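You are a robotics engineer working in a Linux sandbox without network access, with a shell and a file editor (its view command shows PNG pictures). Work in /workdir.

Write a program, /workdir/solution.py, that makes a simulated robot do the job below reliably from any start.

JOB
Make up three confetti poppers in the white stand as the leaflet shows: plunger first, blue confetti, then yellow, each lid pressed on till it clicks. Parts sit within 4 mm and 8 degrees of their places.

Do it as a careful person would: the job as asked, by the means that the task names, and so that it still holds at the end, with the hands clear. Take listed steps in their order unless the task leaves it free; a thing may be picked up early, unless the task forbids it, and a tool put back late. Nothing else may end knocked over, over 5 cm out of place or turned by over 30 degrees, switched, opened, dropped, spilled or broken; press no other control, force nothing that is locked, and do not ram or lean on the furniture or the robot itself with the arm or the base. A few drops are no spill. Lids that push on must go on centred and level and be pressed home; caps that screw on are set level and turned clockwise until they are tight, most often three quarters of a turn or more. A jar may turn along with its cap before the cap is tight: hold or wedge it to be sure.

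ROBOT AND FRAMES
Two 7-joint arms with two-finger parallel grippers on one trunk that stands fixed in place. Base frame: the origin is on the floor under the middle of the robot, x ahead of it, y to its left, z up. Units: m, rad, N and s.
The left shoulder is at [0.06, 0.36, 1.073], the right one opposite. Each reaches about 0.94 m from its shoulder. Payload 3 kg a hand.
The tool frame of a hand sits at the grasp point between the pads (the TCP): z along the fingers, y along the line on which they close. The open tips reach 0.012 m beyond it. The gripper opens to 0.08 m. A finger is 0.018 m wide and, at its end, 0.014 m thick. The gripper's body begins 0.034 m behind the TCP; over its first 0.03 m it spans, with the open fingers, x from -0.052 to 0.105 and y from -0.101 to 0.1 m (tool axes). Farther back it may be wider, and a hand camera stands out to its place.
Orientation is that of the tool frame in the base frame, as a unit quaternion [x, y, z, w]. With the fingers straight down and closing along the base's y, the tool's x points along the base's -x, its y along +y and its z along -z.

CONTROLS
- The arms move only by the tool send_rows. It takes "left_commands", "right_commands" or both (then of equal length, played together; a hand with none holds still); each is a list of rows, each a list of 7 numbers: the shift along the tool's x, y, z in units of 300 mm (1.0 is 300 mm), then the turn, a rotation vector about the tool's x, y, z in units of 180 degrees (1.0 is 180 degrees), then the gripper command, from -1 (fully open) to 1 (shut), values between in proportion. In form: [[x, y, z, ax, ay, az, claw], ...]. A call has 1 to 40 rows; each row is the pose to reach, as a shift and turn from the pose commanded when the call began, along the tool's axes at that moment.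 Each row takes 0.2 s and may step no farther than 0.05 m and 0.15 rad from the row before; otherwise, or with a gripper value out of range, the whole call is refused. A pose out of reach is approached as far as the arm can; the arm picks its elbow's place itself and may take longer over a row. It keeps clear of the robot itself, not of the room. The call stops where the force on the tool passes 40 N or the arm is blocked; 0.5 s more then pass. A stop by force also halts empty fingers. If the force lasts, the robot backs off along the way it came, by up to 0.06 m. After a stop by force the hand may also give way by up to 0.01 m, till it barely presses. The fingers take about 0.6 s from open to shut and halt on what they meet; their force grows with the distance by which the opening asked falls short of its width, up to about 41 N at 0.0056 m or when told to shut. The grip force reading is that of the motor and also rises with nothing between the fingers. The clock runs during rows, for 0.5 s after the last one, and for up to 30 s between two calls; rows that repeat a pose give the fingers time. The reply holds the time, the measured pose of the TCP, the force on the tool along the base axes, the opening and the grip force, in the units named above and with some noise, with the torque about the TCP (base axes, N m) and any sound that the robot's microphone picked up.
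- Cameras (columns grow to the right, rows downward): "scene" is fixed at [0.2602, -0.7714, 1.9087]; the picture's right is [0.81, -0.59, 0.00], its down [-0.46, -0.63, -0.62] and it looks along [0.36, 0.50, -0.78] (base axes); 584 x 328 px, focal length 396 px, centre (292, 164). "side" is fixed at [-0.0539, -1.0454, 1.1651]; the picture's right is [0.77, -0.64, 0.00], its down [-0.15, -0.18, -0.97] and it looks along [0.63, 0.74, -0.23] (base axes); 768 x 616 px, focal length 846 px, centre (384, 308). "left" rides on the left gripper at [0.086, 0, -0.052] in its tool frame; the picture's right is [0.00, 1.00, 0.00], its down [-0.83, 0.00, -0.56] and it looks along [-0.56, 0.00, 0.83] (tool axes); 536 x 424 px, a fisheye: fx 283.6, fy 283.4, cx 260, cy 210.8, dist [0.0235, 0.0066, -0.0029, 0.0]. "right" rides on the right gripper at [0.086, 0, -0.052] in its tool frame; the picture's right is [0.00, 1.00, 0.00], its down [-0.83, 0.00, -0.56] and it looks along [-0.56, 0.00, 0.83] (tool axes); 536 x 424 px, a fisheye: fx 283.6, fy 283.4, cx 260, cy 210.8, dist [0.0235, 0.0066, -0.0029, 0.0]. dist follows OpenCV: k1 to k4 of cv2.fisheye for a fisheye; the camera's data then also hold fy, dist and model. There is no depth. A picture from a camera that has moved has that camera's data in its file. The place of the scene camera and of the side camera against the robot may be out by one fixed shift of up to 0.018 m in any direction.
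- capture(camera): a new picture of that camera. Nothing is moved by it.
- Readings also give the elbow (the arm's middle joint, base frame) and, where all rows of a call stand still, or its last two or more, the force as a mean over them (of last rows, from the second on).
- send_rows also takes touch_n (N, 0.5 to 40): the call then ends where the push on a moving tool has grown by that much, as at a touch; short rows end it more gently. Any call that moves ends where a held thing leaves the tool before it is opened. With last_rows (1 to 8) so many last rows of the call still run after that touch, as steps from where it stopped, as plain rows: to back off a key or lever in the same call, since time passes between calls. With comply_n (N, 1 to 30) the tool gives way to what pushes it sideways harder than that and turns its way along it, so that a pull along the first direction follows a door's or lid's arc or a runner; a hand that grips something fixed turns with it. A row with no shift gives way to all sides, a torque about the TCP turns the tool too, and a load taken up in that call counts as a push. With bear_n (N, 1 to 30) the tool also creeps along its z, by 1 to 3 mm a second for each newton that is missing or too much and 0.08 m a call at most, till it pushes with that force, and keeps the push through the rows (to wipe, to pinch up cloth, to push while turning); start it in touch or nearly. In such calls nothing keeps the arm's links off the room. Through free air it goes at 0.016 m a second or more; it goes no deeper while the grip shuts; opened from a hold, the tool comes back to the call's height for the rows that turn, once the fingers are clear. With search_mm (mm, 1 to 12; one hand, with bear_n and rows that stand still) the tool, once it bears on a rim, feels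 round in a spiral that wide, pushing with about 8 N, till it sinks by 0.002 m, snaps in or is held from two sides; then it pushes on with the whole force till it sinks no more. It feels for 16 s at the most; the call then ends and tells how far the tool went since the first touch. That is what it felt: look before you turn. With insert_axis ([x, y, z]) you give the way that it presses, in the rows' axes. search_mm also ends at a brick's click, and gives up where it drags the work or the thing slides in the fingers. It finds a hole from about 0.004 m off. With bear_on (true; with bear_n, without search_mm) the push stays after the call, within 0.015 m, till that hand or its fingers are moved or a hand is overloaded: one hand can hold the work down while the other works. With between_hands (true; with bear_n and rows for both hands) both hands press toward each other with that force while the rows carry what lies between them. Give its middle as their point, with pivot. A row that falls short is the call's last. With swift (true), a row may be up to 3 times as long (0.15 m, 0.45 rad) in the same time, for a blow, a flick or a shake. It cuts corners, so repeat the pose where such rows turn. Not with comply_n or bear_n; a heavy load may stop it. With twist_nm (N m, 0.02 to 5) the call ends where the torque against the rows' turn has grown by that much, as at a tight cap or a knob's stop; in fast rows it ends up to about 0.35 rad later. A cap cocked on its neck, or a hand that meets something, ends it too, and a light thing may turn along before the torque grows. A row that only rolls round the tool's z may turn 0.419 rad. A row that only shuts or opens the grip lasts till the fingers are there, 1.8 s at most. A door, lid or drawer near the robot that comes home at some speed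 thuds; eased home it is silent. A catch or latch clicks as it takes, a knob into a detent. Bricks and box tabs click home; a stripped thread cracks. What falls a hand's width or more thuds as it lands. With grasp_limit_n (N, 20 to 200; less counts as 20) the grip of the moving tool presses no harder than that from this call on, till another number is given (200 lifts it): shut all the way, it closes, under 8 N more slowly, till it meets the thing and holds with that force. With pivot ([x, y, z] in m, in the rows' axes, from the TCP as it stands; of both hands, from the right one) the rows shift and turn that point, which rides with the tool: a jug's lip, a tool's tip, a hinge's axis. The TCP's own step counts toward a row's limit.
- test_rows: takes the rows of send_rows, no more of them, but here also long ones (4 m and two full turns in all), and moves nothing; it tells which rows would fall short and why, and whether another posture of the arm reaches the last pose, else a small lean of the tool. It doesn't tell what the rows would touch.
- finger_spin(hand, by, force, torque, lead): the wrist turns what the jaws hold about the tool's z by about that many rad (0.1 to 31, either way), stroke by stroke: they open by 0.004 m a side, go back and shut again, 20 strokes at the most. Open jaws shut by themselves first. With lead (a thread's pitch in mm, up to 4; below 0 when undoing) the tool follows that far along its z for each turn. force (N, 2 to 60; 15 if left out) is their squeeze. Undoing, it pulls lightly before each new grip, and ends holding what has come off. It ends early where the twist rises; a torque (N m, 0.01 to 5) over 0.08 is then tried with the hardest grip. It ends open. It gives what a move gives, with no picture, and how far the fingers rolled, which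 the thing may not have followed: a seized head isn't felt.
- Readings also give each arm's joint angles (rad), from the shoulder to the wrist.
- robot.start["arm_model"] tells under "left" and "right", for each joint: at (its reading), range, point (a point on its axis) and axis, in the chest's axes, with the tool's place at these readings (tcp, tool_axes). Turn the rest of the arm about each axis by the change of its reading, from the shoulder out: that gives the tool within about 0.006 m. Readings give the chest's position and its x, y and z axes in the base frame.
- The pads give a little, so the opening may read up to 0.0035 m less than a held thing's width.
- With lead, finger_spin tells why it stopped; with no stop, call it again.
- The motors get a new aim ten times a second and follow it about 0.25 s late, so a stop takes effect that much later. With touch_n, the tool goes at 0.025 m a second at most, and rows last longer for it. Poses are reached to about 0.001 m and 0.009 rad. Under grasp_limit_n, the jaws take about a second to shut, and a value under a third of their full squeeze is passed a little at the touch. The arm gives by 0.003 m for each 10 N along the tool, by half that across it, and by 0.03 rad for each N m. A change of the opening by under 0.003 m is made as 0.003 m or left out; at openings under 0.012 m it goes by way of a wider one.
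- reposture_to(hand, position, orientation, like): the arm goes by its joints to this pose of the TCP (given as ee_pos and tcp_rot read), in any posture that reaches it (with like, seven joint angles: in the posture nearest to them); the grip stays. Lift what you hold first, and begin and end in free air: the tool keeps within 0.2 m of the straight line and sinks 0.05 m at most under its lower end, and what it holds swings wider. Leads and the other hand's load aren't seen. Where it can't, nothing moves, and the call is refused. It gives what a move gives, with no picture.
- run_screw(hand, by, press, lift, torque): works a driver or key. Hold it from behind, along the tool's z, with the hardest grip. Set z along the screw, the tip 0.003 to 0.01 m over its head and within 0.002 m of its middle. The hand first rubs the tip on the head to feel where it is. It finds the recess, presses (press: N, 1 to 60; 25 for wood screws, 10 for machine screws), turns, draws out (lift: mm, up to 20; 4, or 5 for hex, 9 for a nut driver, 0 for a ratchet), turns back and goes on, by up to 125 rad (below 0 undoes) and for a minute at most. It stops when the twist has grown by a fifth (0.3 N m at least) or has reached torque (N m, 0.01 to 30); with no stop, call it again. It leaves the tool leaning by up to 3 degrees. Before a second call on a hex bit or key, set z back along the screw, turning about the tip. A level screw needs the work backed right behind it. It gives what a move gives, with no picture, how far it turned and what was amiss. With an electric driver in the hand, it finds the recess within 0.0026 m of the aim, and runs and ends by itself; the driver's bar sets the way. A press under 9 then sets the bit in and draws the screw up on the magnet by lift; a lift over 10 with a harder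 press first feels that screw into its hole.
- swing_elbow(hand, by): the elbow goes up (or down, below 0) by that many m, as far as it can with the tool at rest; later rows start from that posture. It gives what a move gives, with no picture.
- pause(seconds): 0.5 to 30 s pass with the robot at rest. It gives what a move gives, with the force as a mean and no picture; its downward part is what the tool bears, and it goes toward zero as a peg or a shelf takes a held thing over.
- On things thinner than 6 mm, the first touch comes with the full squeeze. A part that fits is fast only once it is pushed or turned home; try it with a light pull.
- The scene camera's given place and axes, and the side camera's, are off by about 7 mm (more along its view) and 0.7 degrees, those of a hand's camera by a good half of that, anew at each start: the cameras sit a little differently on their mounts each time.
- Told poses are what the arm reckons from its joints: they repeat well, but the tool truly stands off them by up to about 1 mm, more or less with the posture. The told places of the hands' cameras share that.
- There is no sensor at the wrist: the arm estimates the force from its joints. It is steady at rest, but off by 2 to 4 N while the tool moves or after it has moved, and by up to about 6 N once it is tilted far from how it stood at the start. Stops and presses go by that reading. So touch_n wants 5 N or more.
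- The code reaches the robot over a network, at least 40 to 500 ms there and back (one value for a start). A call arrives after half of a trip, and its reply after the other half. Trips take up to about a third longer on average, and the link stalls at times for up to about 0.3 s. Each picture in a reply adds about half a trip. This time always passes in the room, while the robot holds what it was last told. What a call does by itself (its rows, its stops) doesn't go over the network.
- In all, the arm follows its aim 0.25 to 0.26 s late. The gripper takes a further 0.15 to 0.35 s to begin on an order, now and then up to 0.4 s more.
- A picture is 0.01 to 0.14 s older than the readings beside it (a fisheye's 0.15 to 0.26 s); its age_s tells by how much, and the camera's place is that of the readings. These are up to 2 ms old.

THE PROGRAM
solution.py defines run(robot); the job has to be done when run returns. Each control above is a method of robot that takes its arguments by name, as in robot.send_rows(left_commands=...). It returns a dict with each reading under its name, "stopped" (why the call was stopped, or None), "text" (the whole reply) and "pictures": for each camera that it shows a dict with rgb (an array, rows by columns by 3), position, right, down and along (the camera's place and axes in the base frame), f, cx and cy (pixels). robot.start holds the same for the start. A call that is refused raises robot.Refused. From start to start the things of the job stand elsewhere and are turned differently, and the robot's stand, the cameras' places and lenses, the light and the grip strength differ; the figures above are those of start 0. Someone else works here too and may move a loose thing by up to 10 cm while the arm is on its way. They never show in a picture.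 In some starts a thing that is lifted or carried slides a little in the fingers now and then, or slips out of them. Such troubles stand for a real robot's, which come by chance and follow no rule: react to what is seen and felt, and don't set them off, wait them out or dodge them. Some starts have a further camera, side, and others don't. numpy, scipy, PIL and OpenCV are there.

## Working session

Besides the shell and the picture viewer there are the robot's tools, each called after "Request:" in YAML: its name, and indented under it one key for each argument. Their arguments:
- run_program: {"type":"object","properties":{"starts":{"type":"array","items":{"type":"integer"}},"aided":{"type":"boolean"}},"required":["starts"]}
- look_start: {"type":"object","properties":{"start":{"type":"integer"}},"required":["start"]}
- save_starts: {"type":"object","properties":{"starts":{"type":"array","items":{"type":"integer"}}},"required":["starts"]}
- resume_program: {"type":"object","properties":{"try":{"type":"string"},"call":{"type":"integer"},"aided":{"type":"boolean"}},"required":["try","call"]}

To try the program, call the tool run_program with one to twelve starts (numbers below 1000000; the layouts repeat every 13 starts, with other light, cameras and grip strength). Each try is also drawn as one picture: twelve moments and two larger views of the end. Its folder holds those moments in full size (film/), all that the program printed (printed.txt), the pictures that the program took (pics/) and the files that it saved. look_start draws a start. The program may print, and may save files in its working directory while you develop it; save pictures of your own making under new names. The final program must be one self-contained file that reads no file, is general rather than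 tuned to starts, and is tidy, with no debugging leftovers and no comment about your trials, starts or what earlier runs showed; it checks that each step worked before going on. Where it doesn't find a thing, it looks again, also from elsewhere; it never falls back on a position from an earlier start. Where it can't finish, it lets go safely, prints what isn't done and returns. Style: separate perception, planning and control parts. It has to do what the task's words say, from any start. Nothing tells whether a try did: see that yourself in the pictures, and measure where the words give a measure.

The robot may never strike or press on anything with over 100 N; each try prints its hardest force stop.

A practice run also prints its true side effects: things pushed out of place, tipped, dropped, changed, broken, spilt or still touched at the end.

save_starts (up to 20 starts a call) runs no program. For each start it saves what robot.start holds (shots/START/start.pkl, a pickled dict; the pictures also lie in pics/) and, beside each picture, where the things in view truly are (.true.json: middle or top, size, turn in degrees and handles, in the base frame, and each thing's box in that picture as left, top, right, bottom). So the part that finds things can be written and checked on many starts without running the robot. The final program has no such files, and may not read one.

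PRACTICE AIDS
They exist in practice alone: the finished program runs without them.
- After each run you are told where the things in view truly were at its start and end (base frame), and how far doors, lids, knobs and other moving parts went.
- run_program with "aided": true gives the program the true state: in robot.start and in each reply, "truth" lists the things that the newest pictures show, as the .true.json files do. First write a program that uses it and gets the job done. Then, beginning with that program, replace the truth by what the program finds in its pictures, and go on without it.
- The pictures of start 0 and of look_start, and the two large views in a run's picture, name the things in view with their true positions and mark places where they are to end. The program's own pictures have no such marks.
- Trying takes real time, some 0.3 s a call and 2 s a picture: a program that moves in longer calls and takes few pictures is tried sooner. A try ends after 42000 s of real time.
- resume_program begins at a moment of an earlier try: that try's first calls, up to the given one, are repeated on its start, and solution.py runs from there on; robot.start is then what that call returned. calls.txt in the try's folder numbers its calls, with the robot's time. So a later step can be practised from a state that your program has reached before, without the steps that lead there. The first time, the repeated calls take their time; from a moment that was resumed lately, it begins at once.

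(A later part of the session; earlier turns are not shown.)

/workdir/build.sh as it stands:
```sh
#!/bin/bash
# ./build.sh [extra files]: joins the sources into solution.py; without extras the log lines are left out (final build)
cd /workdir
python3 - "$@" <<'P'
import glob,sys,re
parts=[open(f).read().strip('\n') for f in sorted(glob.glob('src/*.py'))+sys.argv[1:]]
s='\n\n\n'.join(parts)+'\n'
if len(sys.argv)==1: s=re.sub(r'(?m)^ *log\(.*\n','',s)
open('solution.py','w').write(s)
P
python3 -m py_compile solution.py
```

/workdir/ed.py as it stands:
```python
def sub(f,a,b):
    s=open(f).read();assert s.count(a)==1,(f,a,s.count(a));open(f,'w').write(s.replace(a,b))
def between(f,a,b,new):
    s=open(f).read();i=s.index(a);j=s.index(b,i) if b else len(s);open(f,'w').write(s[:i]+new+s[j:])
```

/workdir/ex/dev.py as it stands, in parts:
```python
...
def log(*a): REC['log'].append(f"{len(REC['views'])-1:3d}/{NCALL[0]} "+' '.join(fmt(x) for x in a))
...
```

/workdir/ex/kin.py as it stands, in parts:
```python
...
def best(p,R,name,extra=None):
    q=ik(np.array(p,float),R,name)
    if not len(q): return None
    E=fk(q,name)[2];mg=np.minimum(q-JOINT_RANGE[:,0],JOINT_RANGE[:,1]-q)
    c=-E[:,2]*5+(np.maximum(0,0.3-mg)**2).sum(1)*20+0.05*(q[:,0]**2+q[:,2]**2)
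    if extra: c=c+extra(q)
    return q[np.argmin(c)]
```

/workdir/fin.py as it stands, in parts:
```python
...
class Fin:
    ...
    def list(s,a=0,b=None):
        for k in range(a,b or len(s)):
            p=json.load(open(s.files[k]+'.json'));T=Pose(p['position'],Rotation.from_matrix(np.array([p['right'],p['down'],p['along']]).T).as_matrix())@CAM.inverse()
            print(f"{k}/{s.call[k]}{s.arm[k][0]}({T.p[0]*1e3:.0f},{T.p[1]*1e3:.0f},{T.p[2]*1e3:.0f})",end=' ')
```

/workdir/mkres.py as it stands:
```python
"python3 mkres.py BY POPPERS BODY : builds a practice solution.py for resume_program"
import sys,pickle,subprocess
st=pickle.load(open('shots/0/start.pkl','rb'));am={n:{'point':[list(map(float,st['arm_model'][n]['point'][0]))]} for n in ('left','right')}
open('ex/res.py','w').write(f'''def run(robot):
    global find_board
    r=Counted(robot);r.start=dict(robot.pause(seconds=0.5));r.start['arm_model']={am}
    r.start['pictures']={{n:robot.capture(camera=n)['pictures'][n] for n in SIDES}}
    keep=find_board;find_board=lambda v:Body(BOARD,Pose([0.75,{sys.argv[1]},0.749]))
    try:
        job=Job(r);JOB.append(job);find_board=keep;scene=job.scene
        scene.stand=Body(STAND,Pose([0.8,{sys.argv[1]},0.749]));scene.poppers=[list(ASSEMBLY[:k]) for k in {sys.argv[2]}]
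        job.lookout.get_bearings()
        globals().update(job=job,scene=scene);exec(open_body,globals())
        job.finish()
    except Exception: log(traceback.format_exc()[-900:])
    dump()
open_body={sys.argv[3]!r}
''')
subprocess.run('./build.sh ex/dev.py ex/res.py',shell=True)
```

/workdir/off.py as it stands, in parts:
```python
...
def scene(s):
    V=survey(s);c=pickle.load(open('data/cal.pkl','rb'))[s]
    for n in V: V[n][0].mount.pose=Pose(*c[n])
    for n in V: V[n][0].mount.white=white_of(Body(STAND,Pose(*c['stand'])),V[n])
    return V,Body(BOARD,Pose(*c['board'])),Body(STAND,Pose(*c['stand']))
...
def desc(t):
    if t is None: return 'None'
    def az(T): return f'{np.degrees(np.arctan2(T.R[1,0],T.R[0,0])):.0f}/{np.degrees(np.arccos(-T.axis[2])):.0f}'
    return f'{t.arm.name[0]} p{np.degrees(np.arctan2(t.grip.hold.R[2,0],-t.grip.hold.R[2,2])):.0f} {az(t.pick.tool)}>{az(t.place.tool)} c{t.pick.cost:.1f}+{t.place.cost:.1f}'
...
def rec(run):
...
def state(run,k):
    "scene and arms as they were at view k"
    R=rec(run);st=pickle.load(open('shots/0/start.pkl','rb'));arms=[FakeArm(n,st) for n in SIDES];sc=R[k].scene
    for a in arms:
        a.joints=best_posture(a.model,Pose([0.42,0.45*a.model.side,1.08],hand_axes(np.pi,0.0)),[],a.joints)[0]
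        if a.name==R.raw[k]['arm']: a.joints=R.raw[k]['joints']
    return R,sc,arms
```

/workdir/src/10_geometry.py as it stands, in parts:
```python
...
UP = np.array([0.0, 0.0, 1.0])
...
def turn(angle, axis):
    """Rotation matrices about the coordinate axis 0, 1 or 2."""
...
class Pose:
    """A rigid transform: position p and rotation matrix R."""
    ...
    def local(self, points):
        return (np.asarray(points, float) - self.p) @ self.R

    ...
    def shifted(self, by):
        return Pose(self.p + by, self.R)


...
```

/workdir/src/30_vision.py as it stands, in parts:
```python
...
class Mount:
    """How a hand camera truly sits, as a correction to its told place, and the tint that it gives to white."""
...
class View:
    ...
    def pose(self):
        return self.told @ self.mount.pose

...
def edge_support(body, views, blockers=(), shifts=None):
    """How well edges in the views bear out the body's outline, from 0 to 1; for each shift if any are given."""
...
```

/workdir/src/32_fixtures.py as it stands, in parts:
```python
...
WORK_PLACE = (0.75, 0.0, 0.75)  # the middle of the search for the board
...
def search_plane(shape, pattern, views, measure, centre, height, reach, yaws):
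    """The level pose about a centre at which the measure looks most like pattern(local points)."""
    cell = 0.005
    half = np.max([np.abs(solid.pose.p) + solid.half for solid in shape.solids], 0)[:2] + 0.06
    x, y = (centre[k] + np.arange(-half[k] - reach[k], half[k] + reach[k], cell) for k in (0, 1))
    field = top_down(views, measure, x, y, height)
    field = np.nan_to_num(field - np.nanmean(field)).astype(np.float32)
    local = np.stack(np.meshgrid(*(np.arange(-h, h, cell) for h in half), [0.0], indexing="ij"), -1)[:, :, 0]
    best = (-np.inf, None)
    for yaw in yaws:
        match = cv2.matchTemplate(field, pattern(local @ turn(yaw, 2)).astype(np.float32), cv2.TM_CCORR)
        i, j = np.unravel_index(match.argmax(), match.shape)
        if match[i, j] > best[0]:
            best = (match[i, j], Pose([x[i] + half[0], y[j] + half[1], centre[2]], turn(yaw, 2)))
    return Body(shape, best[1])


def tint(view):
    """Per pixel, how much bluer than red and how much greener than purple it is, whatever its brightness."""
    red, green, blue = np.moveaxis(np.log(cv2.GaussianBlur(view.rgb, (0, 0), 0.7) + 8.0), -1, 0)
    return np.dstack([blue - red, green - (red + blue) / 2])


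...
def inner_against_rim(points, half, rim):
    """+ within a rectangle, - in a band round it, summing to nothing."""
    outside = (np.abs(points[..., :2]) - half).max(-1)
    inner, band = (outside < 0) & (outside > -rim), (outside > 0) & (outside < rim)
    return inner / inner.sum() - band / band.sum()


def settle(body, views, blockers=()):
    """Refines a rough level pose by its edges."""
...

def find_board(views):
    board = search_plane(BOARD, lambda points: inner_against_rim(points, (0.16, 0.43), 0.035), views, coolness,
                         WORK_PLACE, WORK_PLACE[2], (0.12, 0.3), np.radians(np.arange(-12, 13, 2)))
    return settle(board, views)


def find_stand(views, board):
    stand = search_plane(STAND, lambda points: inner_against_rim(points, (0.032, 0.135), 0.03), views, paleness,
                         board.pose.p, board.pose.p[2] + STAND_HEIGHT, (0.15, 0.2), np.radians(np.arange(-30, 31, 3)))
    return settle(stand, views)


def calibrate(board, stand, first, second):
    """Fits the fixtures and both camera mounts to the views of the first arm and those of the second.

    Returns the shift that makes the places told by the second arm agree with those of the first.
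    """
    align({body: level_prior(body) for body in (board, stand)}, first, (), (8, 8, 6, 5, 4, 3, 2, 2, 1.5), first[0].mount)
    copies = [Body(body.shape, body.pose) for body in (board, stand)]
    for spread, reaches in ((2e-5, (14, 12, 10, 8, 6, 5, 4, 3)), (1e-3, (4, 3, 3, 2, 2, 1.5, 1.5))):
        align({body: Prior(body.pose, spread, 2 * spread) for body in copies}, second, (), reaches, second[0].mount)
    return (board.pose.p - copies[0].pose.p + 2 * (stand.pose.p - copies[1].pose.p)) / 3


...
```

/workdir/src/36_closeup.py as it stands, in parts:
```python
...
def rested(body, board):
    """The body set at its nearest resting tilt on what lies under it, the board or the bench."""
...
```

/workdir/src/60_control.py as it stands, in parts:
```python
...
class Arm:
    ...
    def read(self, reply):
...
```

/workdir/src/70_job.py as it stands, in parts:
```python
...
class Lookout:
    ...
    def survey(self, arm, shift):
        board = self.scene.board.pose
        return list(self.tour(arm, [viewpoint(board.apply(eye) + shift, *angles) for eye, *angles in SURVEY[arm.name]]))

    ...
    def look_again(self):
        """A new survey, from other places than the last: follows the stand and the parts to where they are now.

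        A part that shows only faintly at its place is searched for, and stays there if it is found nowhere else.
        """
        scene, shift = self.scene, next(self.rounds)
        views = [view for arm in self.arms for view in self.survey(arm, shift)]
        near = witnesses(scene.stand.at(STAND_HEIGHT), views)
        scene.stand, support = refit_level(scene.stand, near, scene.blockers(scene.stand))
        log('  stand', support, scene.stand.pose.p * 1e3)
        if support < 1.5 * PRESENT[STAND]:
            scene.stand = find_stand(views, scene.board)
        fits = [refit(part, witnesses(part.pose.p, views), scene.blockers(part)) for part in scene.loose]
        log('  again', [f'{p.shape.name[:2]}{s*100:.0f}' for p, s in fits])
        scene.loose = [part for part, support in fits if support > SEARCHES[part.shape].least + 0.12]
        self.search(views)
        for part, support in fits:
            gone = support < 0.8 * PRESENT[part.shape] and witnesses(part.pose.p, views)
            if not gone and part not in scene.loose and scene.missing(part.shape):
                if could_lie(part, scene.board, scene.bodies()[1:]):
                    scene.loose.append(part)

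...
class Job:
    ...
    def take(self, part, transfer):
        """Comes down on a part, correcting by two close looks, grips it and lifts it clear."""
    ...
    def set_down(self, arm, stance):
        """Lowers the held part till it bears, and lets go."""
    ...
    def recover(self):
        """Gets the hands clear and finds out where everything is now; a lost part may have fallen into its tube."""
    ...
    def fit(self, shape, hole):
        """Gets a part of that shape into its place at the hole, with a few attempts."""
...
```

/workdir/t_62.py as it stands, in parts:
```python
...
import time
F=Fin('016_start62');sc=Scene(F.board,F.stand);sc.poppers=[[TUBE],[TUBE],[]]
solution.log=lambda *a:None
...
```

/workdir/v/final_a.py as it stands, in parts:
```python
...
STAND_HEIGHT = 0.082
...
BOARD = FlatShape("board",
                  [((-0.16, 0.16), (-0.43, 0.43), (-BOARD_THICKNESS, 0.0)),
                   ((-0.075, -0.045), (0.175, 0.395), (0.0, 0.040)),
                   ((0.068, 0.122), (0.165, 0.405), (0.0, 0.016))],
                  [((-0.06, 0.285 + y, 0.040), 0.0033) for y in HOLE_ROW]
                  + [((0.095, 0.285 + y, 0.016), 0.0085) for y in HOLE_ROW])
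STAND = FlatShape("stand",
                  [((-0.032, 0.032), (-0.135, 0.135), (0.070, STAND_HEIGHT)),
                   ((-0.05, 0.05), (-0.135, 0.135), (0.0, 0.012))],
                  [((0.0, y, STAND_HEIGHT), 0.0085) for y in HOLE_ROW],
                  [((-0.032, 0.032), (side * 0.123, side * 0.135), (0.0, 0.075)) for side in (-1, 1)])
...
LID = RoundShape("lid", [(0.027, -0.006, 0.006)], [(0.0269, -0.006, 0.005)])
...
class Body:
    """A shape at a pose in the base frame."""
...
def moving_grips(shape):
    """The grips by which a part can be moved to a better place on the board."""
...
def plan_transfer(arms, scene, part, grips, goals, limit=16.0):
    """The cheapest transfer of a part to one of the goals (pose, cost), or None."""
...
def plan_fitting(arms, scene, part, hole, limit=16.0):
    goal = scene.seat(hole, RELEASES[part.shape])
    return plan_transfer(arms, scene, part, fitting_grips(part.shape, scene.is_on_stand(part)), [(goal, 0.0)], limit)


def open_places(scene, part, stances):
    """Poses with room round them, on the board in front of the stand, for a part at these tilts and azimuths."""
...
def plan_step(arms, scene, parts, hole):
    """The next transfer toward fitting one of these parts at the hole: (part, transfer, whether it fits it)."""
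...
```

```bash
cd /workdir && export OMP_NUM_THREADS=1 && python3 - <<'P'
from ed import *
sub('src/32_fixtures.py','''    """The level pose about a centre at which the measure looks most like pattern(local points)."""''','''    """Level poses about a centre at which the measure looks like pattern(local points), the best one first."""''')
between('src/32_fixtures.py','    best = (-np.inf, None)\n','def tint(','''    matches = np.array([cv2.matchTemplate(field, pattern(local @ turn(yaw, 2)).astype(np.float32), cv2.TM_CCORR)
                        for yaw in yaws])
    merit, best_yaw = matches.max(0), yaws[matches.argmax(0)]
    peaks = sorted(zip(*np.nonzero(merit == ndimage.maximum_filter(merit, 5))), key=lambda peak: -merit[peak])
    return [Body(shape, Pose([x[i] + half[0], y[j] + half[1], centre[2]], turn(best_yaw[i, j], 2))) for i, j in peaks]


''')
between('src/32_fixtures.py','def find_board(','def calibrate(','''def find_board(views):
    guesses = search_plane(BOARD, lambda points: inner_against_rim(points, (0.16, 0.43), 0.035), views, coolness,
                           WORK_PLACE, WORK_PLACE[2], (0.12, 0.3), np.radians(np.arange(-12, 13, 2)))
    return settle(guesses[0], views)


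def find_stand(views, board, known=()):
    """Of the likeliest places for the stand, and any known ones, that which the edges bear out best."""
    guesses = search_plane(STAND, lambda points: inner_against_rim(points, (0.032, 0.135), 0.03), views, paleness,
                           board.pose.p, board.pose.p[2] + STAND_HEIGHT, (0.15, 0.2), np.radians(np.arange(-30, 31, 3)))
    return max([settle(guess, views) for guess in guesses[:8]] + list(known), key=lambda s: edge_support(s, views))


''')
sub('src/70_job.py','scene.stand = find_stand(views, scene.board)','scene.stand = find_stand(views, scene.board, known=[scene.stand])')
P
./build.sh ex/dev.py ex/res.py; cat > t_stand.py <<'P'
from fin import *
def test(name,V,board):
    g=search_plane(STAND, lambda points: inner_against_rim(points, (0.032, 0.135), 0.03), V, paleness,board.pose.p, board.pose.p[2] + STAND_HEIGHT, (0.15, 0.2), np.radians(np.arange(-30, 31, 3)))
    S=[settle(b,V) for b in g[:8]];print(name,len(g),*[f"{edge_support(b,V)*100:.0f}{'*'*int(np.linalg.norm(board.pose.local(b.pose.p)[:2]-[.05,0])<.012)}" for b in S],flush=True)
R=rec('018_start47');m=Mount();V=[R[k] for k in range(7)];test('018',V,settle(Body(BOARD,Pose([.75,.12,.749])),V))
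for s in range(0,13,2):
    V=survey(s)['left'][:7];test(s,V,find_board(V))
F=Fin('016_start59');test('59late',[F[k] for k in range(85,96)],F.board)
F=Fin('016_start62');k=[k for k in range(len(F)) if F.call[k]>1000 and F.arm[k]=='left' and F.arm[k+6]=='left' and F.arm[k+7]=='right'][0];test('62late',[F[j] for j in range(k,k+11)],F.board)
P
python3 t_stand.py
```

```text
018 23 10 7 42* 8 20 24 16 5
0 18 68* 26 22 16 18 34 6 11
2 18 76* 23 21 21 32 20 26 4
4 18 83* 17 18 32 18 10 11 19
6 24 65* 16 30 34 21 21 20 20
8 20 66* 19 14 18 10 5 7 2
10 19 81* 17 16 18 6 19 17 13
12 25 74* 22 15 27 27 21 19 5
59late 26 48* 28 30 11 6 7 12 6
62late 22 55* 15 3 7 17 18 12 17
```

```bash
cd /workdir && grep -c "known=\[scene.stand\]" solution.py && tail -3 solution.py | cut -c1-200 && ls runs | tail -3
```

```text
1
    except Exception: log(traceback.format_exc()[-900:])
    dump()
open_body="\nimport itertools\ndef move(goals_of):\n    parts=[p for p in scene.loose if p.shape is LID];part=min(parts,key=lambda p:abs(p.pose.p[1]-0.1))\n    t=plan_transfer(job.arms,scene,part,movi
016_start62
017_start23
018_start47
```

Request:
resume_program:
  try: "015_start47"
  call: 669
  aided: false

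```text
start 47: the program ran to its end; ended at 1311 s after 164 calls; force stops 0; side effects: none; picture: runs/019_start47/film.png
truly, at the start (base frame, m): popper tube middle [0.76, 0.489, 0.79], turned -62.0 degrees; popper plunger middle [0.608, 0.602, 0.752], turned 166.0 degrees; blue confetti stack middle [0.85, -0.08, 0.762], turned -90.0 degrees; yellow confetti stack middle [0.85, -0.165, 0.762], turned -90.0 degrees; popper tube middle [0.866, 0.622, 0.763], turned 0.0 degrees; popper plunger middle [0.656, 0.444, 0.761], turned -175.0 degrees; blue confetti stack middle [0.765, -0.25, 0.762], turned -90.0 degrees; yellow confetti stack middle [0.765, -0.08, 0.762], turned -90.0 degrees; popper tube middle [0.625, 0.096, 0.79], turned 66.0 degrees; popper plunger middle [0.802, 0.342, 0.761], turned -16.0 degrees; blue confetti stack middle [0.765, -0.165, 0.762], turned -90.0 degrees; yellow confetti stack middle [0.837, -0.309, 0.762], turned 117.0 degrees; popper lid middle [0.675, -0.08, 0.755], turned -90.0 degrees; popper lid middle [0.675, -0.165, 0.755], turned -90.0 degrees; popper lid middle [0.696, -0.292, 0.755], turned -13.0 degrees
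truly, at the end (base frame, m): popper tube middle [0.801, 0.121, 0.859], turned -133.0 degrees; popper plunger middle [0.8, 0.035, 0.805], turned 124.0 degrees; blue confetti stack middle [0.799, 0.037, 0.858], turned -113.0 degrees; yellow confetti stack middle [0.799, 0.034, 0.884], turned -70.0 degrees; popper tube middle [0.8, 0.205, 0.859], turned -125.0 degrees; popper plunger middle [0.801, 0.12, 0.805], turned 117.0 degrees; blue confetti stack middle [0.8, 0.122, 0.858], turned -33.0 degrees; yellow confetti stack middle [0.8, 0.206, 0.884], turned -169.0 degrees; popper tube middle [0.8, 0.036, 0.859], turned 67.0 degrees; popper plunger middle [0.799, 0.205, 0.805], turned 63.0 degrees; blue confetti stack middle [0.802, 0.204, 0.858], turned -110.0 degrees; yellow confetti stack middle [0.8, 0.121, 0.884], turned 146.0 degrees; popper lid middle [0.634, -0.029, 0.776], turned 90.0 degrees; popper lid middle [0.675, -0.165, 0.755], turned -90.0 degrees; popper lid middle [0.696, -0.292, 0.755], turned -13.0 degrees; popper stand middle [0.8, 0.12, 0.79], turned -90.0 degrees
```

```bash
cd /workdir && cut -c1-170 runs/019_start47/log.txt | grep -vE "cand|STOP" | tail -24
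```

```text
 19/88 bearings 0.82 0.54 0.50 0.43 [800.4 120.5 749.1] [0.0 -0.5 1.2]
 19/88   found lid ['[-75.1 -200.2 7.1]1', '[-75.0 -284.8 7.6]0', '[-54.0 -412.5 7.8]1']
 19/88 == arrange r w54 p-20 -130/20>-0/70 c0.6+0.6
 20/93   seen 0.73 [0.6 1.2 -0.0] 0.0026
 21/97   seen 0.63 [0.7 1.2 0.0] 0.0036
 21/100   gripped 0.0522 0.0540
 22/109     fit 0.40[0.6 -1.5] 0.40[0.6 -1.5] 0.36[-0.2 -0.7] 0.57[1.2 -3.3]
 22/111   set down [0.7 0.6 -1.0] [-1.2 1.0 3.5]
 33/161   stand 0.77 [800.3 120.3 749.2]
 33/161   again ['li87', 'li84', 'li68']
 33/161 == arrange None
 33/161 Traceback (most recent call last):
  File "solution.py", line 1961, in run
    globals().update(job=job,scene=scene);exec(open_body,globals())
                                          ~~~~^^^^^^^^^^^^^^^^^^^^^
  File "<string>", line 9, in <module>
  File "<string>", line 6, in move
  File "solution.py", line 1689, in take
    arm, pick, scene = transfer.arm, transfer.pick, self.scene
                       ^^^^^^^^^^^^
AttributeError: 'NoneType' object has no attribute 'arm'
```

```bash
cd /workdir && export OMP_NUM_THREADS=1 && python3 - <<'P'
from off import *
R,sc,arms=state('019_start47',20)
part=min(sc.loose,key=lambda p:abs(p.pose.p[1]+0.08));here=part.pose
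for a in range(0,360,45):
    g=open_places(sc,part,[(np.pi/2,a)])[0];t=plan_transfer(arms,sc,part,moving_grips(LID),[(g,0.)])
    part.pose=g;t2=plan_transfer(arms,sc,part,moving_grips(LID),[(x,0.) for x in open_places(sc,part,[(np.pi,0)])[::3]]);t3=plan_fitting(arms,sc,part,1);part.pose=here
    print(a,desc(t),'| invert',desc(t2),'| fit',desc(t3),flush=True)
for p in (here,open_places(sc,part,[(0,0)])[0]):
    part.pose=p@Pose(R=turn(np.pi,0));t0=time.time();_,t,f=plan_step(arms,sc,[part],1);print('inverted',desc(t),f,t and t.place.part.pose.axis,time.time()-t0)
P
```

```text
0 None | invert r p160 -0/70>-120/20 c0.6+0.5 | fit None
45 None | invert None | fit l p70 41/22>0/70 c0.8+1.1
90 None | invert None | fit l p60 84/31>0/60 c0.6+1.0
135 None | invert None | fit l p60 135/30>0/60 c0.6+1.0
180 r p-20 -130/20>-0/70 c0.6+0.6 | invert None | fit l p40 -168/51>0/40 c0.7+0.9
225 None | invert None | fit l p60 -135/30>0/60 c0.9+1.0
270 None | invert None | fit r p70 -86/22>0/70 c0.6+1.4
315 None | invert None | fit r p60 -39/31>0/60 c0.8+1.4
inverted r p155 -130/25>110/65 c0.7+1.0 False [-0.0003  1.      0.0003] 13.455590724945068
inverted r p155 -120/25>110/65 c0.5+1.0 False [-0.0003  1.      0.0003] 14.854841709136963
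```

```bash
cd /workdir && export OMP_NUM_THREADS=1 && cat > v/body.txt <<'P'
def mine(): return min([p for p in scene.loose if p.shape is LID],key=lambda p:abs(p.pose.p[1]-0.1))
def inverting(part): return plan_transfer(job.arms,scene,part,moving_grips(LID),[(x,0.) for x in open_places(scene,part,[(np.pi,0)])[::3]+[Pose(part.pose.p*[1,1,0]+[0,0,scene.board.pose.p[2]+.006],turn(np.pi,0))]])
def first():
    part=mine();here=part.pose
    for a in (90,270,60,300,120,240):
        for g in open_places(scene,part,[(np.pi/2,a)])[::2]:
            t=plan_transfer(job.arms,scene,part,moving_grips(LID),[(g,0.)])
            part.pose=g;ok=t and inverting(part);part.pose=here
            if ok: return t
P
python3 - <<'P'
from off import *
R,scene,arms=state('019_start47',20)
class job: pass
job.arms=arms
exec(open('v/body.txt').read());t0=time.time();t=first();print(desc(t),t and t.place.part.pose.axis,time.time()-t0)
P
cat >> v/body.txt <<'P'
t=first();log('== arrange',desc(t));job.take(mine(),t);job.set_down(t.arm,t.place)
job.recover()
t=inverting(mine());log('== arrange',desc(t));job.take(mine(),t);job.set_down(t.arm,t.place)
scene.loose.remove(mine())
job.recover()
_t=plan_step
plan_step=lambda arms,sc,parts,hole:_t(arms,sc,[mine()],hole)
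job.fit(LID,1)
P
python3 mkres.py 0.12 "(4,4,4)" "$(cat v/body.txt)"
```

```text
None None 53.752097606658936
```

```bash
cd /workdir && export OMP_NUM_THREADS=1 && cat > v/body.txt <<'P'
def mine(): return min([p for p in scene.loose if p.shape is LID],key=lambda p:abs(p.pose.p[1]-0.1))
def inverting(part): return plan_transfer(job.arms,scene,part,moving_grips(LID),[(x.shifted(h*UP),50*h) for x in open_places(scene,part,[(np.pi,0)])[::4] for h in (0,.01,.02)])
def first():
    part=mine();here=part.pose
    for a in (270,90,225,135):
        t=plan_transfer(job.arms,scene,part,moving_grips(LID),[(g.shifted(h*UP),100*h) for g in open_places(scene,part,[(np.pi/2,a)]) for h in (0,.008)])
        if t:
            part.pose=rested(t.place.part,scene.board).pose;ok=inverting(part);part.pose=here
            print(a,desc(t),t.place.part.pose.p,desc(ok),ok and ok.place.part.pose.p)
            if ok: return t
P
python3 - <<'P'
from off import *
R,scene,arms=state('019_start47',20)
class job: pass
job.arms=arms
exec(open('v/body.txt').read());t0=time.time();t=first();print(time.time()-t0)
P
cat >> v/body.txt <<'P'
t=first();log('== arrange',desc(t));job.take(mine(),t);job.set_down(t.arm,t.place)
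job.recover()
t=inverting(mine());log('== arrange',desc(t));job.take(mine(),t);job.set_down(t.arm,t.place)
scene.loose.remove(mine())
job.recover()
_t=plan_step
plan_step=lambda arms,sc,parts,hole:_t(arms,sc,[mine()],hole)
job.fit(LID,1)
P
python3 mkres.py 0.12 "(4,4,4)" "$(cat v/body.txt)"
```

```text
270 r p-25 -130/25>110/65 c0.7+0.7 [0.6343 0.0305 0.7836] l p-160 -40/20>40/20 c0.6+0.4 [0.6342 0.2105 0.7547]
7.868963241577148
```

Request:
resume_program:
  try: "015_start47"
  call: 669
  aided: false

```text
start 47: the program ran to its end; ended at 1677 s after 378 calls; force stops 0; side effects: none; picture: runs/020_start47/film.png
truly, at the start (base frame, m): popper tube middle [0.76, 0.489, 0.79], turned -62.0 degrees; popper plunger middle [0.608, 0.602, 0.752], turned 166.0 degrees; blue confetti stack middle [0.85, -0.08, 0.762], turned -90.0 degrees; yellow confetti stack middle [0.85, -0.165, 0.762], turned -90.0 degrees; popper tube middle [0.866, 0.622, 0.763], turned 0.0 degrees; popper plunger middle [0.656, 0.444, 0.761], turned -175.0 degrees; blue confetti stack middle [0.765, -0.25, 0.762], turned -90.0 degrees; yellow confetti stack middle [0.765, -0.08, 0.762], turned -90.0 degrees; popper tube middle [0.625, 0.096, 0.79], turned 66.0 degrees; popper plunger middle [0.802, 0.342, 0.761], turned -16.0 degrees; blue confetti stack middle [0.765, -0.165, 0.762], turned -90.0 degrees; yellow confetti stack middle [0.837, -0.309, 0.762], turned 117.0 degrees; popper lid middle [0.675, -0.08, 0.755], turned -90.0 degrees; popper lid middle [0.675, -0.165, 0.755], turned -90.0 degrees; popper lid middle [0.696, -0.292, 0.755], turned -13.0 degrees
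truly, at the end (base frame, m): popper tube middle [0.8, 0.12, 0.859], turned -133.0 degrees; popper plunger middle [0.801, 0.035, 0.805], turned 124.0 degrees; blue confetti stack middle [0.799, 0.037, 0.858], turned -113.0 degrees; yellow confetti stack middle [0.8, 0.035, 0.884], turned -70.0 degrees; popper tube middle [0.8, 0.205, 0.859], turned -125.0 degrees; popper plunger middle [0.801, 0.12, 0.805], turned 116.0 degrees; blue confetti stack middle [0.8, 0.122, 0.858], turned -34.0 degrees; yellow confetti stack middle [0.8, 0.206, 0.884], turned -169.0 degrees; popper tube middle [0.8, 0.036, 0.859], turned 67.0 degrees; popper plunger middle [0.799, 0.205, 0.805], turned 63.0 degrees; blue confetti stack middle [0.802, 0.204, 0.858], turned -110.0 degrees; yellow confetti stack middle [0.799, 0.121, 0.884], turned 146.0 degrees; popper lid middle [0.8, 0.12, 0.897], turned 26.0 degrees; popper lid middle [0.675, -0.165, 0.755], turned -90.0 degrees; popper lid middle [0.696, -0.292, 0.755], turned -13.0 degrees
270 r w54 p-25 -130/25>110/65 c0.7+0.7 [0.63419616 0.03044418 0.78356294] l w54 p-160 -40/20>40/20 c0.6+0.4 [0.63417711 0.21044989 0.75461196]
Not done: popper 1 lacks its lid.
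Popper 2 is made up and its lid has clicked.
Not done: popper 3 lacks its lid.
```

```bash
cd /workdir && cut -c1-170 runs/020_start47/log.txt | grep -vE "cand|STOP|    fit|press " | tail -48
```

```text
 19/88 bearings 0.82 0.53 0.50 0.43 [800.3 120.5 749.0] [0.0 -0.4 0.7]
 19/88   found lid ['[-75.0 -199.7 7.6]1', '[-75.0 -284.9 7.5]1', '[-53.9 -412.4 7.7]1']
 19/88 == arrange r w54 p-25 -130/25>110/65 c0.7+0.7
 20/93   seen 0.73 [0.5 0.9 -0.0] 0.0021
 21/97   seen 0.58 [0.5 1.0 -0.0] 0.0028
 21/100   gripped 0.0522 0.0540
 22/112   set down [0.0 0.2 -2.1] [0.8 0.9 2.4]
 33/162   stand 0.78 [800.2 120.5 749.2]
 33/162   again ['li87', 'li85', 'li2']
 33/162   found lid ['[-113.0 -107.2 5.5]176']
 33/162 == arrange l w54 p-170 -40/10>40/10 c0.6+0.5
 34/171   seen 0.73 [0.5 -0.5 -0.0] 0.0082
 35/175   seen 0.73 [0.3 -0.6 0.0] 0.0066
 35/178   gripped 0.0528 0.0540
 36/189   set down [-0.1 -0.2 0.5] [-0.4 0.4 1.5]
 47/238   stand 0.68 [800.4 120.8 749.3]
 47/238   again ['li87', 'li78']
 47/238   found lid ['[-116.2 89.7 7.6]180']
 47/238 == lid 1 l w54 p-130 10/50>151/44 c0.4+0.6 False
 48/245   seen 0.66 [0.3 0.4 -0.0] 0.0016
 49/249   seen 0.65 [0.3 0.4 -0.0] 0.0028
 49/252   gripped 0.0524 0.0540
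 50/264   set down [0.6 0.4 -2.2] [-2.0 0.8 1.8]
 61/312   stand 0.79 [800.4 120.4 748.9]
 61/312   again ['li86', 'li82', 'li72']
 61/312 == lid 1 r w54 p60 -39/31>0/60 c0.7+1.4 True
 62/317   seen 0.70 [0.7 0.1 -0.9] 1.03
 63/321   seen 0.66 [0.6 -0.1 -0.5] 1.80
 63/324   gripped 0.0528 0.0540
 64/334   load  0.54 [-1.0 -0.9 -0.1] [-0.0 -0.0 -0.0]
 64/334     stand 0.50 [-0.6 -0.0 0.1]
 64/334     tube 0.0000 [-0.6 -0.0 0.1]
 65/337   load  0.56 [-0.8 -1.2 -0.4] [0.0 -0.0 0.0]
 65/337     stand 0.59 [-0.8 -0.0 0.2]
 65/337     tube 0.0000 [-0.8 -0.0 0.2]
 66/340   load  0.57 [-0.8 -1.2 -0.3] [0.0 -0.0 0.0]
 66/340     stand 0.56 [-0.5 -0.0 0.2]
 66/340     tube 0.0000 [-0.5 -0.0 0.2]
 66/342   peck (0, 0) [0.5 0.2 1.1] 9.00
 67/356     seated 0.67 0.0000 True 0.28
 67/367    HEARD snap
 67/375 END [4, 5, 4] {1}
```

```bash
cd /workdir && export OMP_NUM_THREADS=1 && python3 mkres.py 0.02 "(1,1,0)" "job.fit(TUBE,2)"
```

```text
(no output)
```

Request:
resume_program:
  try: "016_start62"
  call: 262
  aided: false

```text
start 62: the program ran to its end; ended at 649 s after 137 calls; force stops 0; side effects: none; picture: runs/021_start62/film.png
truly, at the start (base frame, m): popper tube middle [0.756, 0.39, 0.772], turned 81.0 degrees; popper plunger middle [0.626, 0.377, 0.761], turned 170.0 degrees; blue confetti stack middle [0.85, -0.18, 0.762], turned -90.0 degrees; yellow confetti stack middle [0.85, -0.265, 0.762], turned -90.0 degrees; popper tube middle [0.765, 0.469, 0.781], turned -3.0 degrees; popper plunger middle [0.739, 0.278, 0.761], turned 169.0 degrees; blue confetti stack middle [0.598, -0.401, 0.762], turned 14.0 degrees; yellow confetti stack middle [0.765, -0.18, 0.762], turned -90.0 degrees; popper tube middle [0.631, -0.018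, 0.79], turned -141.0 degrees; popper plunger middle [0.611, 0.24, 0.759], turned 126.0 degrees; blue confetti stack middle [0.765, -0.265, 0.762], turned -90.0 degrees; yellow confetti stack middle [0.84, -0.371, 0.762], turned 174.0 degrees; popper lid middle [0.675, -0.18, 0.755], turned -90.0 degrees; popper lid middle [0.675, -0.265, 0.755], turned -90.0 degrees; popper lid middle [0.694, -0.39, 0.755], turned 64.0 degrees; popper kit board middle [0.75, 0.02, 0.764], turned -90.0 degrees
truly, at the end (base frame, m): popper tube middle [0.8, 0.104, 0.859], turned -88.0 degrees; popper plunger middle [0.626, 0.377, 0.761], turned 170.0 degrees; blue confetti stack middle [0.85, -0.18, 0.762], turned -90.0 degrees; yellow confetti stack middle [0.85, -0.265, 0.762], turned -90.0 degrees; popper tube middle [0.8, 0.019, 0.859], turned -13.0 degrees; popper plunger middle [0.739, 0.278, 0.761], turned 169.0 degrees; blue confetti stack middle [0.598, -0.401, 0.762], turned 14.0 degrees; yellow confetti stack middle [0.765, -0.18, 0.762], turned -90.0 degrees; popper tube middle [0.8, -0.065, 0.859], turned 179.0 degrees; popper plunger middle [0.612, 0.239, 0.759], turned 125.0 degrees; blue confetti stack middle [0.765, -0.265, 0.762], turned -90.0 degrees; yellow confetti stack middle [0.84, -0.371, 0.762], turned 174.0 degrees; popper lid middle [0.675, -0.18, 0.755], turned -90.0 degrees; popper lid middle [0.675, -0.265, 0.755], turned -90.0 degrees; popper lid middle [0.694, -0.39, 0.755], turned 64.0 degrees
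Not done: popper 1 lacks its plunger, blue confetti, yellow confetti, lid.
Not done: popper 2 lacks its plunger, blue confetti, yellow confetti, lid.
Not done: popper 3 lacks its plunger, blue confetti, yellow confetti, lid.
```

```bash
cd /workdir && cut -c1-150 runs/021_start62/log.txt | grep -vE "cand|STOP|    fit|press | stand " | tail -18
```

```text
 20/90 bearings 0.81 0.60 0.73 0.72 [799.9 19.6 748.1] [0.3 1.4 1.5]
 20/90   found blue confetti ['[14.9 -285.9 14.5]2', '[100.0 -200.8 14.2]3', '[-152.0 -421.8 14.3]3']
 20/90   found yellow confetti ['[100.0 -285.9 14.8]1', '[14.8 -200.7 14.8]1', '[89.9 -391.9 15.4]0']
 20/90   found lid ['[-75.1 -201.0 7.6]0', '[-75.1 -286.0 7.8]1', '[-56.0 -411.0 8.0]1']
 20/90   found plunger ['[-10.9 258.8 12.6]77', '[-124.2 357.7 12.7]78', '[-137.9 218.6 11.1]75']
 20/90   found tube ['[-7.1 367.4 36.0]46']
 20/90 == tube 2 l w47 p-15 -2/31>120/15 c0.8+0.6 True
 21/99   seen 0.60 [0.4 -0.2 0.1] 0.20
 22/103   seen 0.63 [0.3 -0.3 0.3] 0.21
 22/106   gripped 0.0470 0.0470
 23/116   load  0.45 [-0.1 0.0 0.1] [0.3 -0.2 -0.1]
 24/119   load  0.43 [-0.5 -0.1 -0.1] [0.2 -0.0 -0.0]
 25/122   load  0.47 [-0.0 -0.3 -0.3] [0.3 -0.2 -0.1]
 25/124   peck (0, 0) [-0.0 -0.0 0.8] 13.00
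 26/133     seated 0.29 0.0000 True 0.10
 26/134 END [1, 1, 1] set()
```

```bash
cd /workdir && cat build.sh && ./build.sh && wc -l solution.py && awk 'length>120' solution.py && grep -n "log(\|fmt(\|desc(" solution.py; ls v
```

```text
#!/bin/bash
# ./build.sh [extra files]: joins the sources into solution.py; without extras the log lines are left out (final build)
cd /workdir
python3 - "$@" <<'P'
import glob,sys,re
parts=[open(f).read().strip('\n') for f in sorted(glob.glob('src/*.py'))+sys.argv[1:]]
s='\n\n\n'.join(parts)+'\n'
if len(sys.argv)==1: s=re.sub(r'(?m)^ *log\(.*\n','',s)
open('solution.py','w').write(s)
P
python3 -m py_compile solution.py
1886 solution.py
    align({body: level_prior(body) for body in (board, stand)}, first, (), (8, 8, 6, 5, 4, 3, 2, 2, 1.5), first[0].mount)
407:            log = np.log(cv2.GaussianBlur(self.rgb, (0, 0), 0.8) + 25.0)
551:    red, green, blue = np.moveaxis(np.log(cv2.GaussianBlur(view.rgb, (0, 0), 0.7) + 8.0), -1, 0)
562:    return np.log(cv2.GaussianBlur(view.rgb, (0, 0), 0.7).min(2) + 10.0)
782:            votes += facing * np.sign(0.075 - np.log(sample(view.rgb, view.project(points)).sum(1) + 30.0).std())
L0.png
L1.png
R0.png
R1.png
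a.png
b.png
b1.txt
b2.txt
body.txt
final_a.py
l62.pkl
o1.txt
o2.txt
sol_009.py
sol_012.py
sol_013.py
sol_014.py
sol_015.py
tube_feat.npy
```

```bash
cd /workdir && grep -n -B14 -A22 "align({body: level_prior(body) for body in (board, stand)}, first" src/*.py
```

```text
src/32_fixtures.py-68-
src/32_fixtures.py-69-
src/32_fixtures.py-70-def find_stand(views, board, known=()):
src/32_fixtures.py-71-    """Of the likeliest places for the stand, and any known ones, that which the edges bear out best."""
src/32_fixtures.py-72-    guesses = search_plane(STAND, lambda points: inner_against_rim(points, (0.032, 0.135), 0.03), views, paleness,
src/32_fixtures.py-73-                           board.pose.p, board.pose.p[2] + STAND_HEIGHT, (0.15, 0.2), np.radians(np.arange(-30, 31, 3)))
src/32_fixtures.py-74-    return max([settle(guess, views) for guess in guesses[:8]] + list(known), key=lambda s: edge_support(s, views))
src/32_fixtures.py-75-
src/32_fixtures.py-76-
src/32_fixtures.py-77-def calibrate(board, stand, first, second):
src/32_fixtures.py-78-    """Fits the fixtures and both camera mounts to the views of the first arm and those of the second.
src/32_fixtures.py-79-
src/32_fixtures.py-80-    Returns the shift that makes the places told by the second arm agree with those of the first.
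src/32_fixtures.py-81-    """
src/32_fixtures.py:82:    align({body: level_prior(body) for body in (board, stand)}, first, (), (8, 8, 6, 5, 4, 3, 2, 2, 1.5), first[0].mount)
src/32_fixtures.py-83-    copies = [Body(body.shape, body.pose) for body in (board, stand)]
src/32_fixtures.py-84-    for spread, reaches in ((2e-5, (14, 12, 10, 8, 6, 5, 4, 3)), (1e-3, (4, 3, 3, 2, 2, 1.5, 1.5))):
src/32_fixtures.py-85-        align({body: Prior(body.pose, spread, 2 * spread) for body in copies}, second, (), reaches, second[0].mount)
src/32_fixtures.py-86-    return (board.pose.p - copies[0].pose.p + 2 * (stand.pose.p - copies[1].pose.p)) / 3
src/32_fixtures.py-87-
src/32_fixtures.py-88-
src/32_fixtures.py-89-def white_of(stand, views):
src/32_fixtures.py-90-    """The tint of the stand's top."""
src/32_fixtures.py-91-    height = STAND_HEIGHT + 0.001
src/32_fixtures.py-92-    points = stand.pose.apply([(x, y, height) for x in (-0.02, 0.02) for y in np.linspace(-0.12, 0.12, 9)])
src/32_fixtures.py-93-    tints = [sample(tint(view), view.project(points))[view.sees(points)] for view in views]
src/32_fixtures.py-94-    return np.median(np.concatenate(tints), 0)
```

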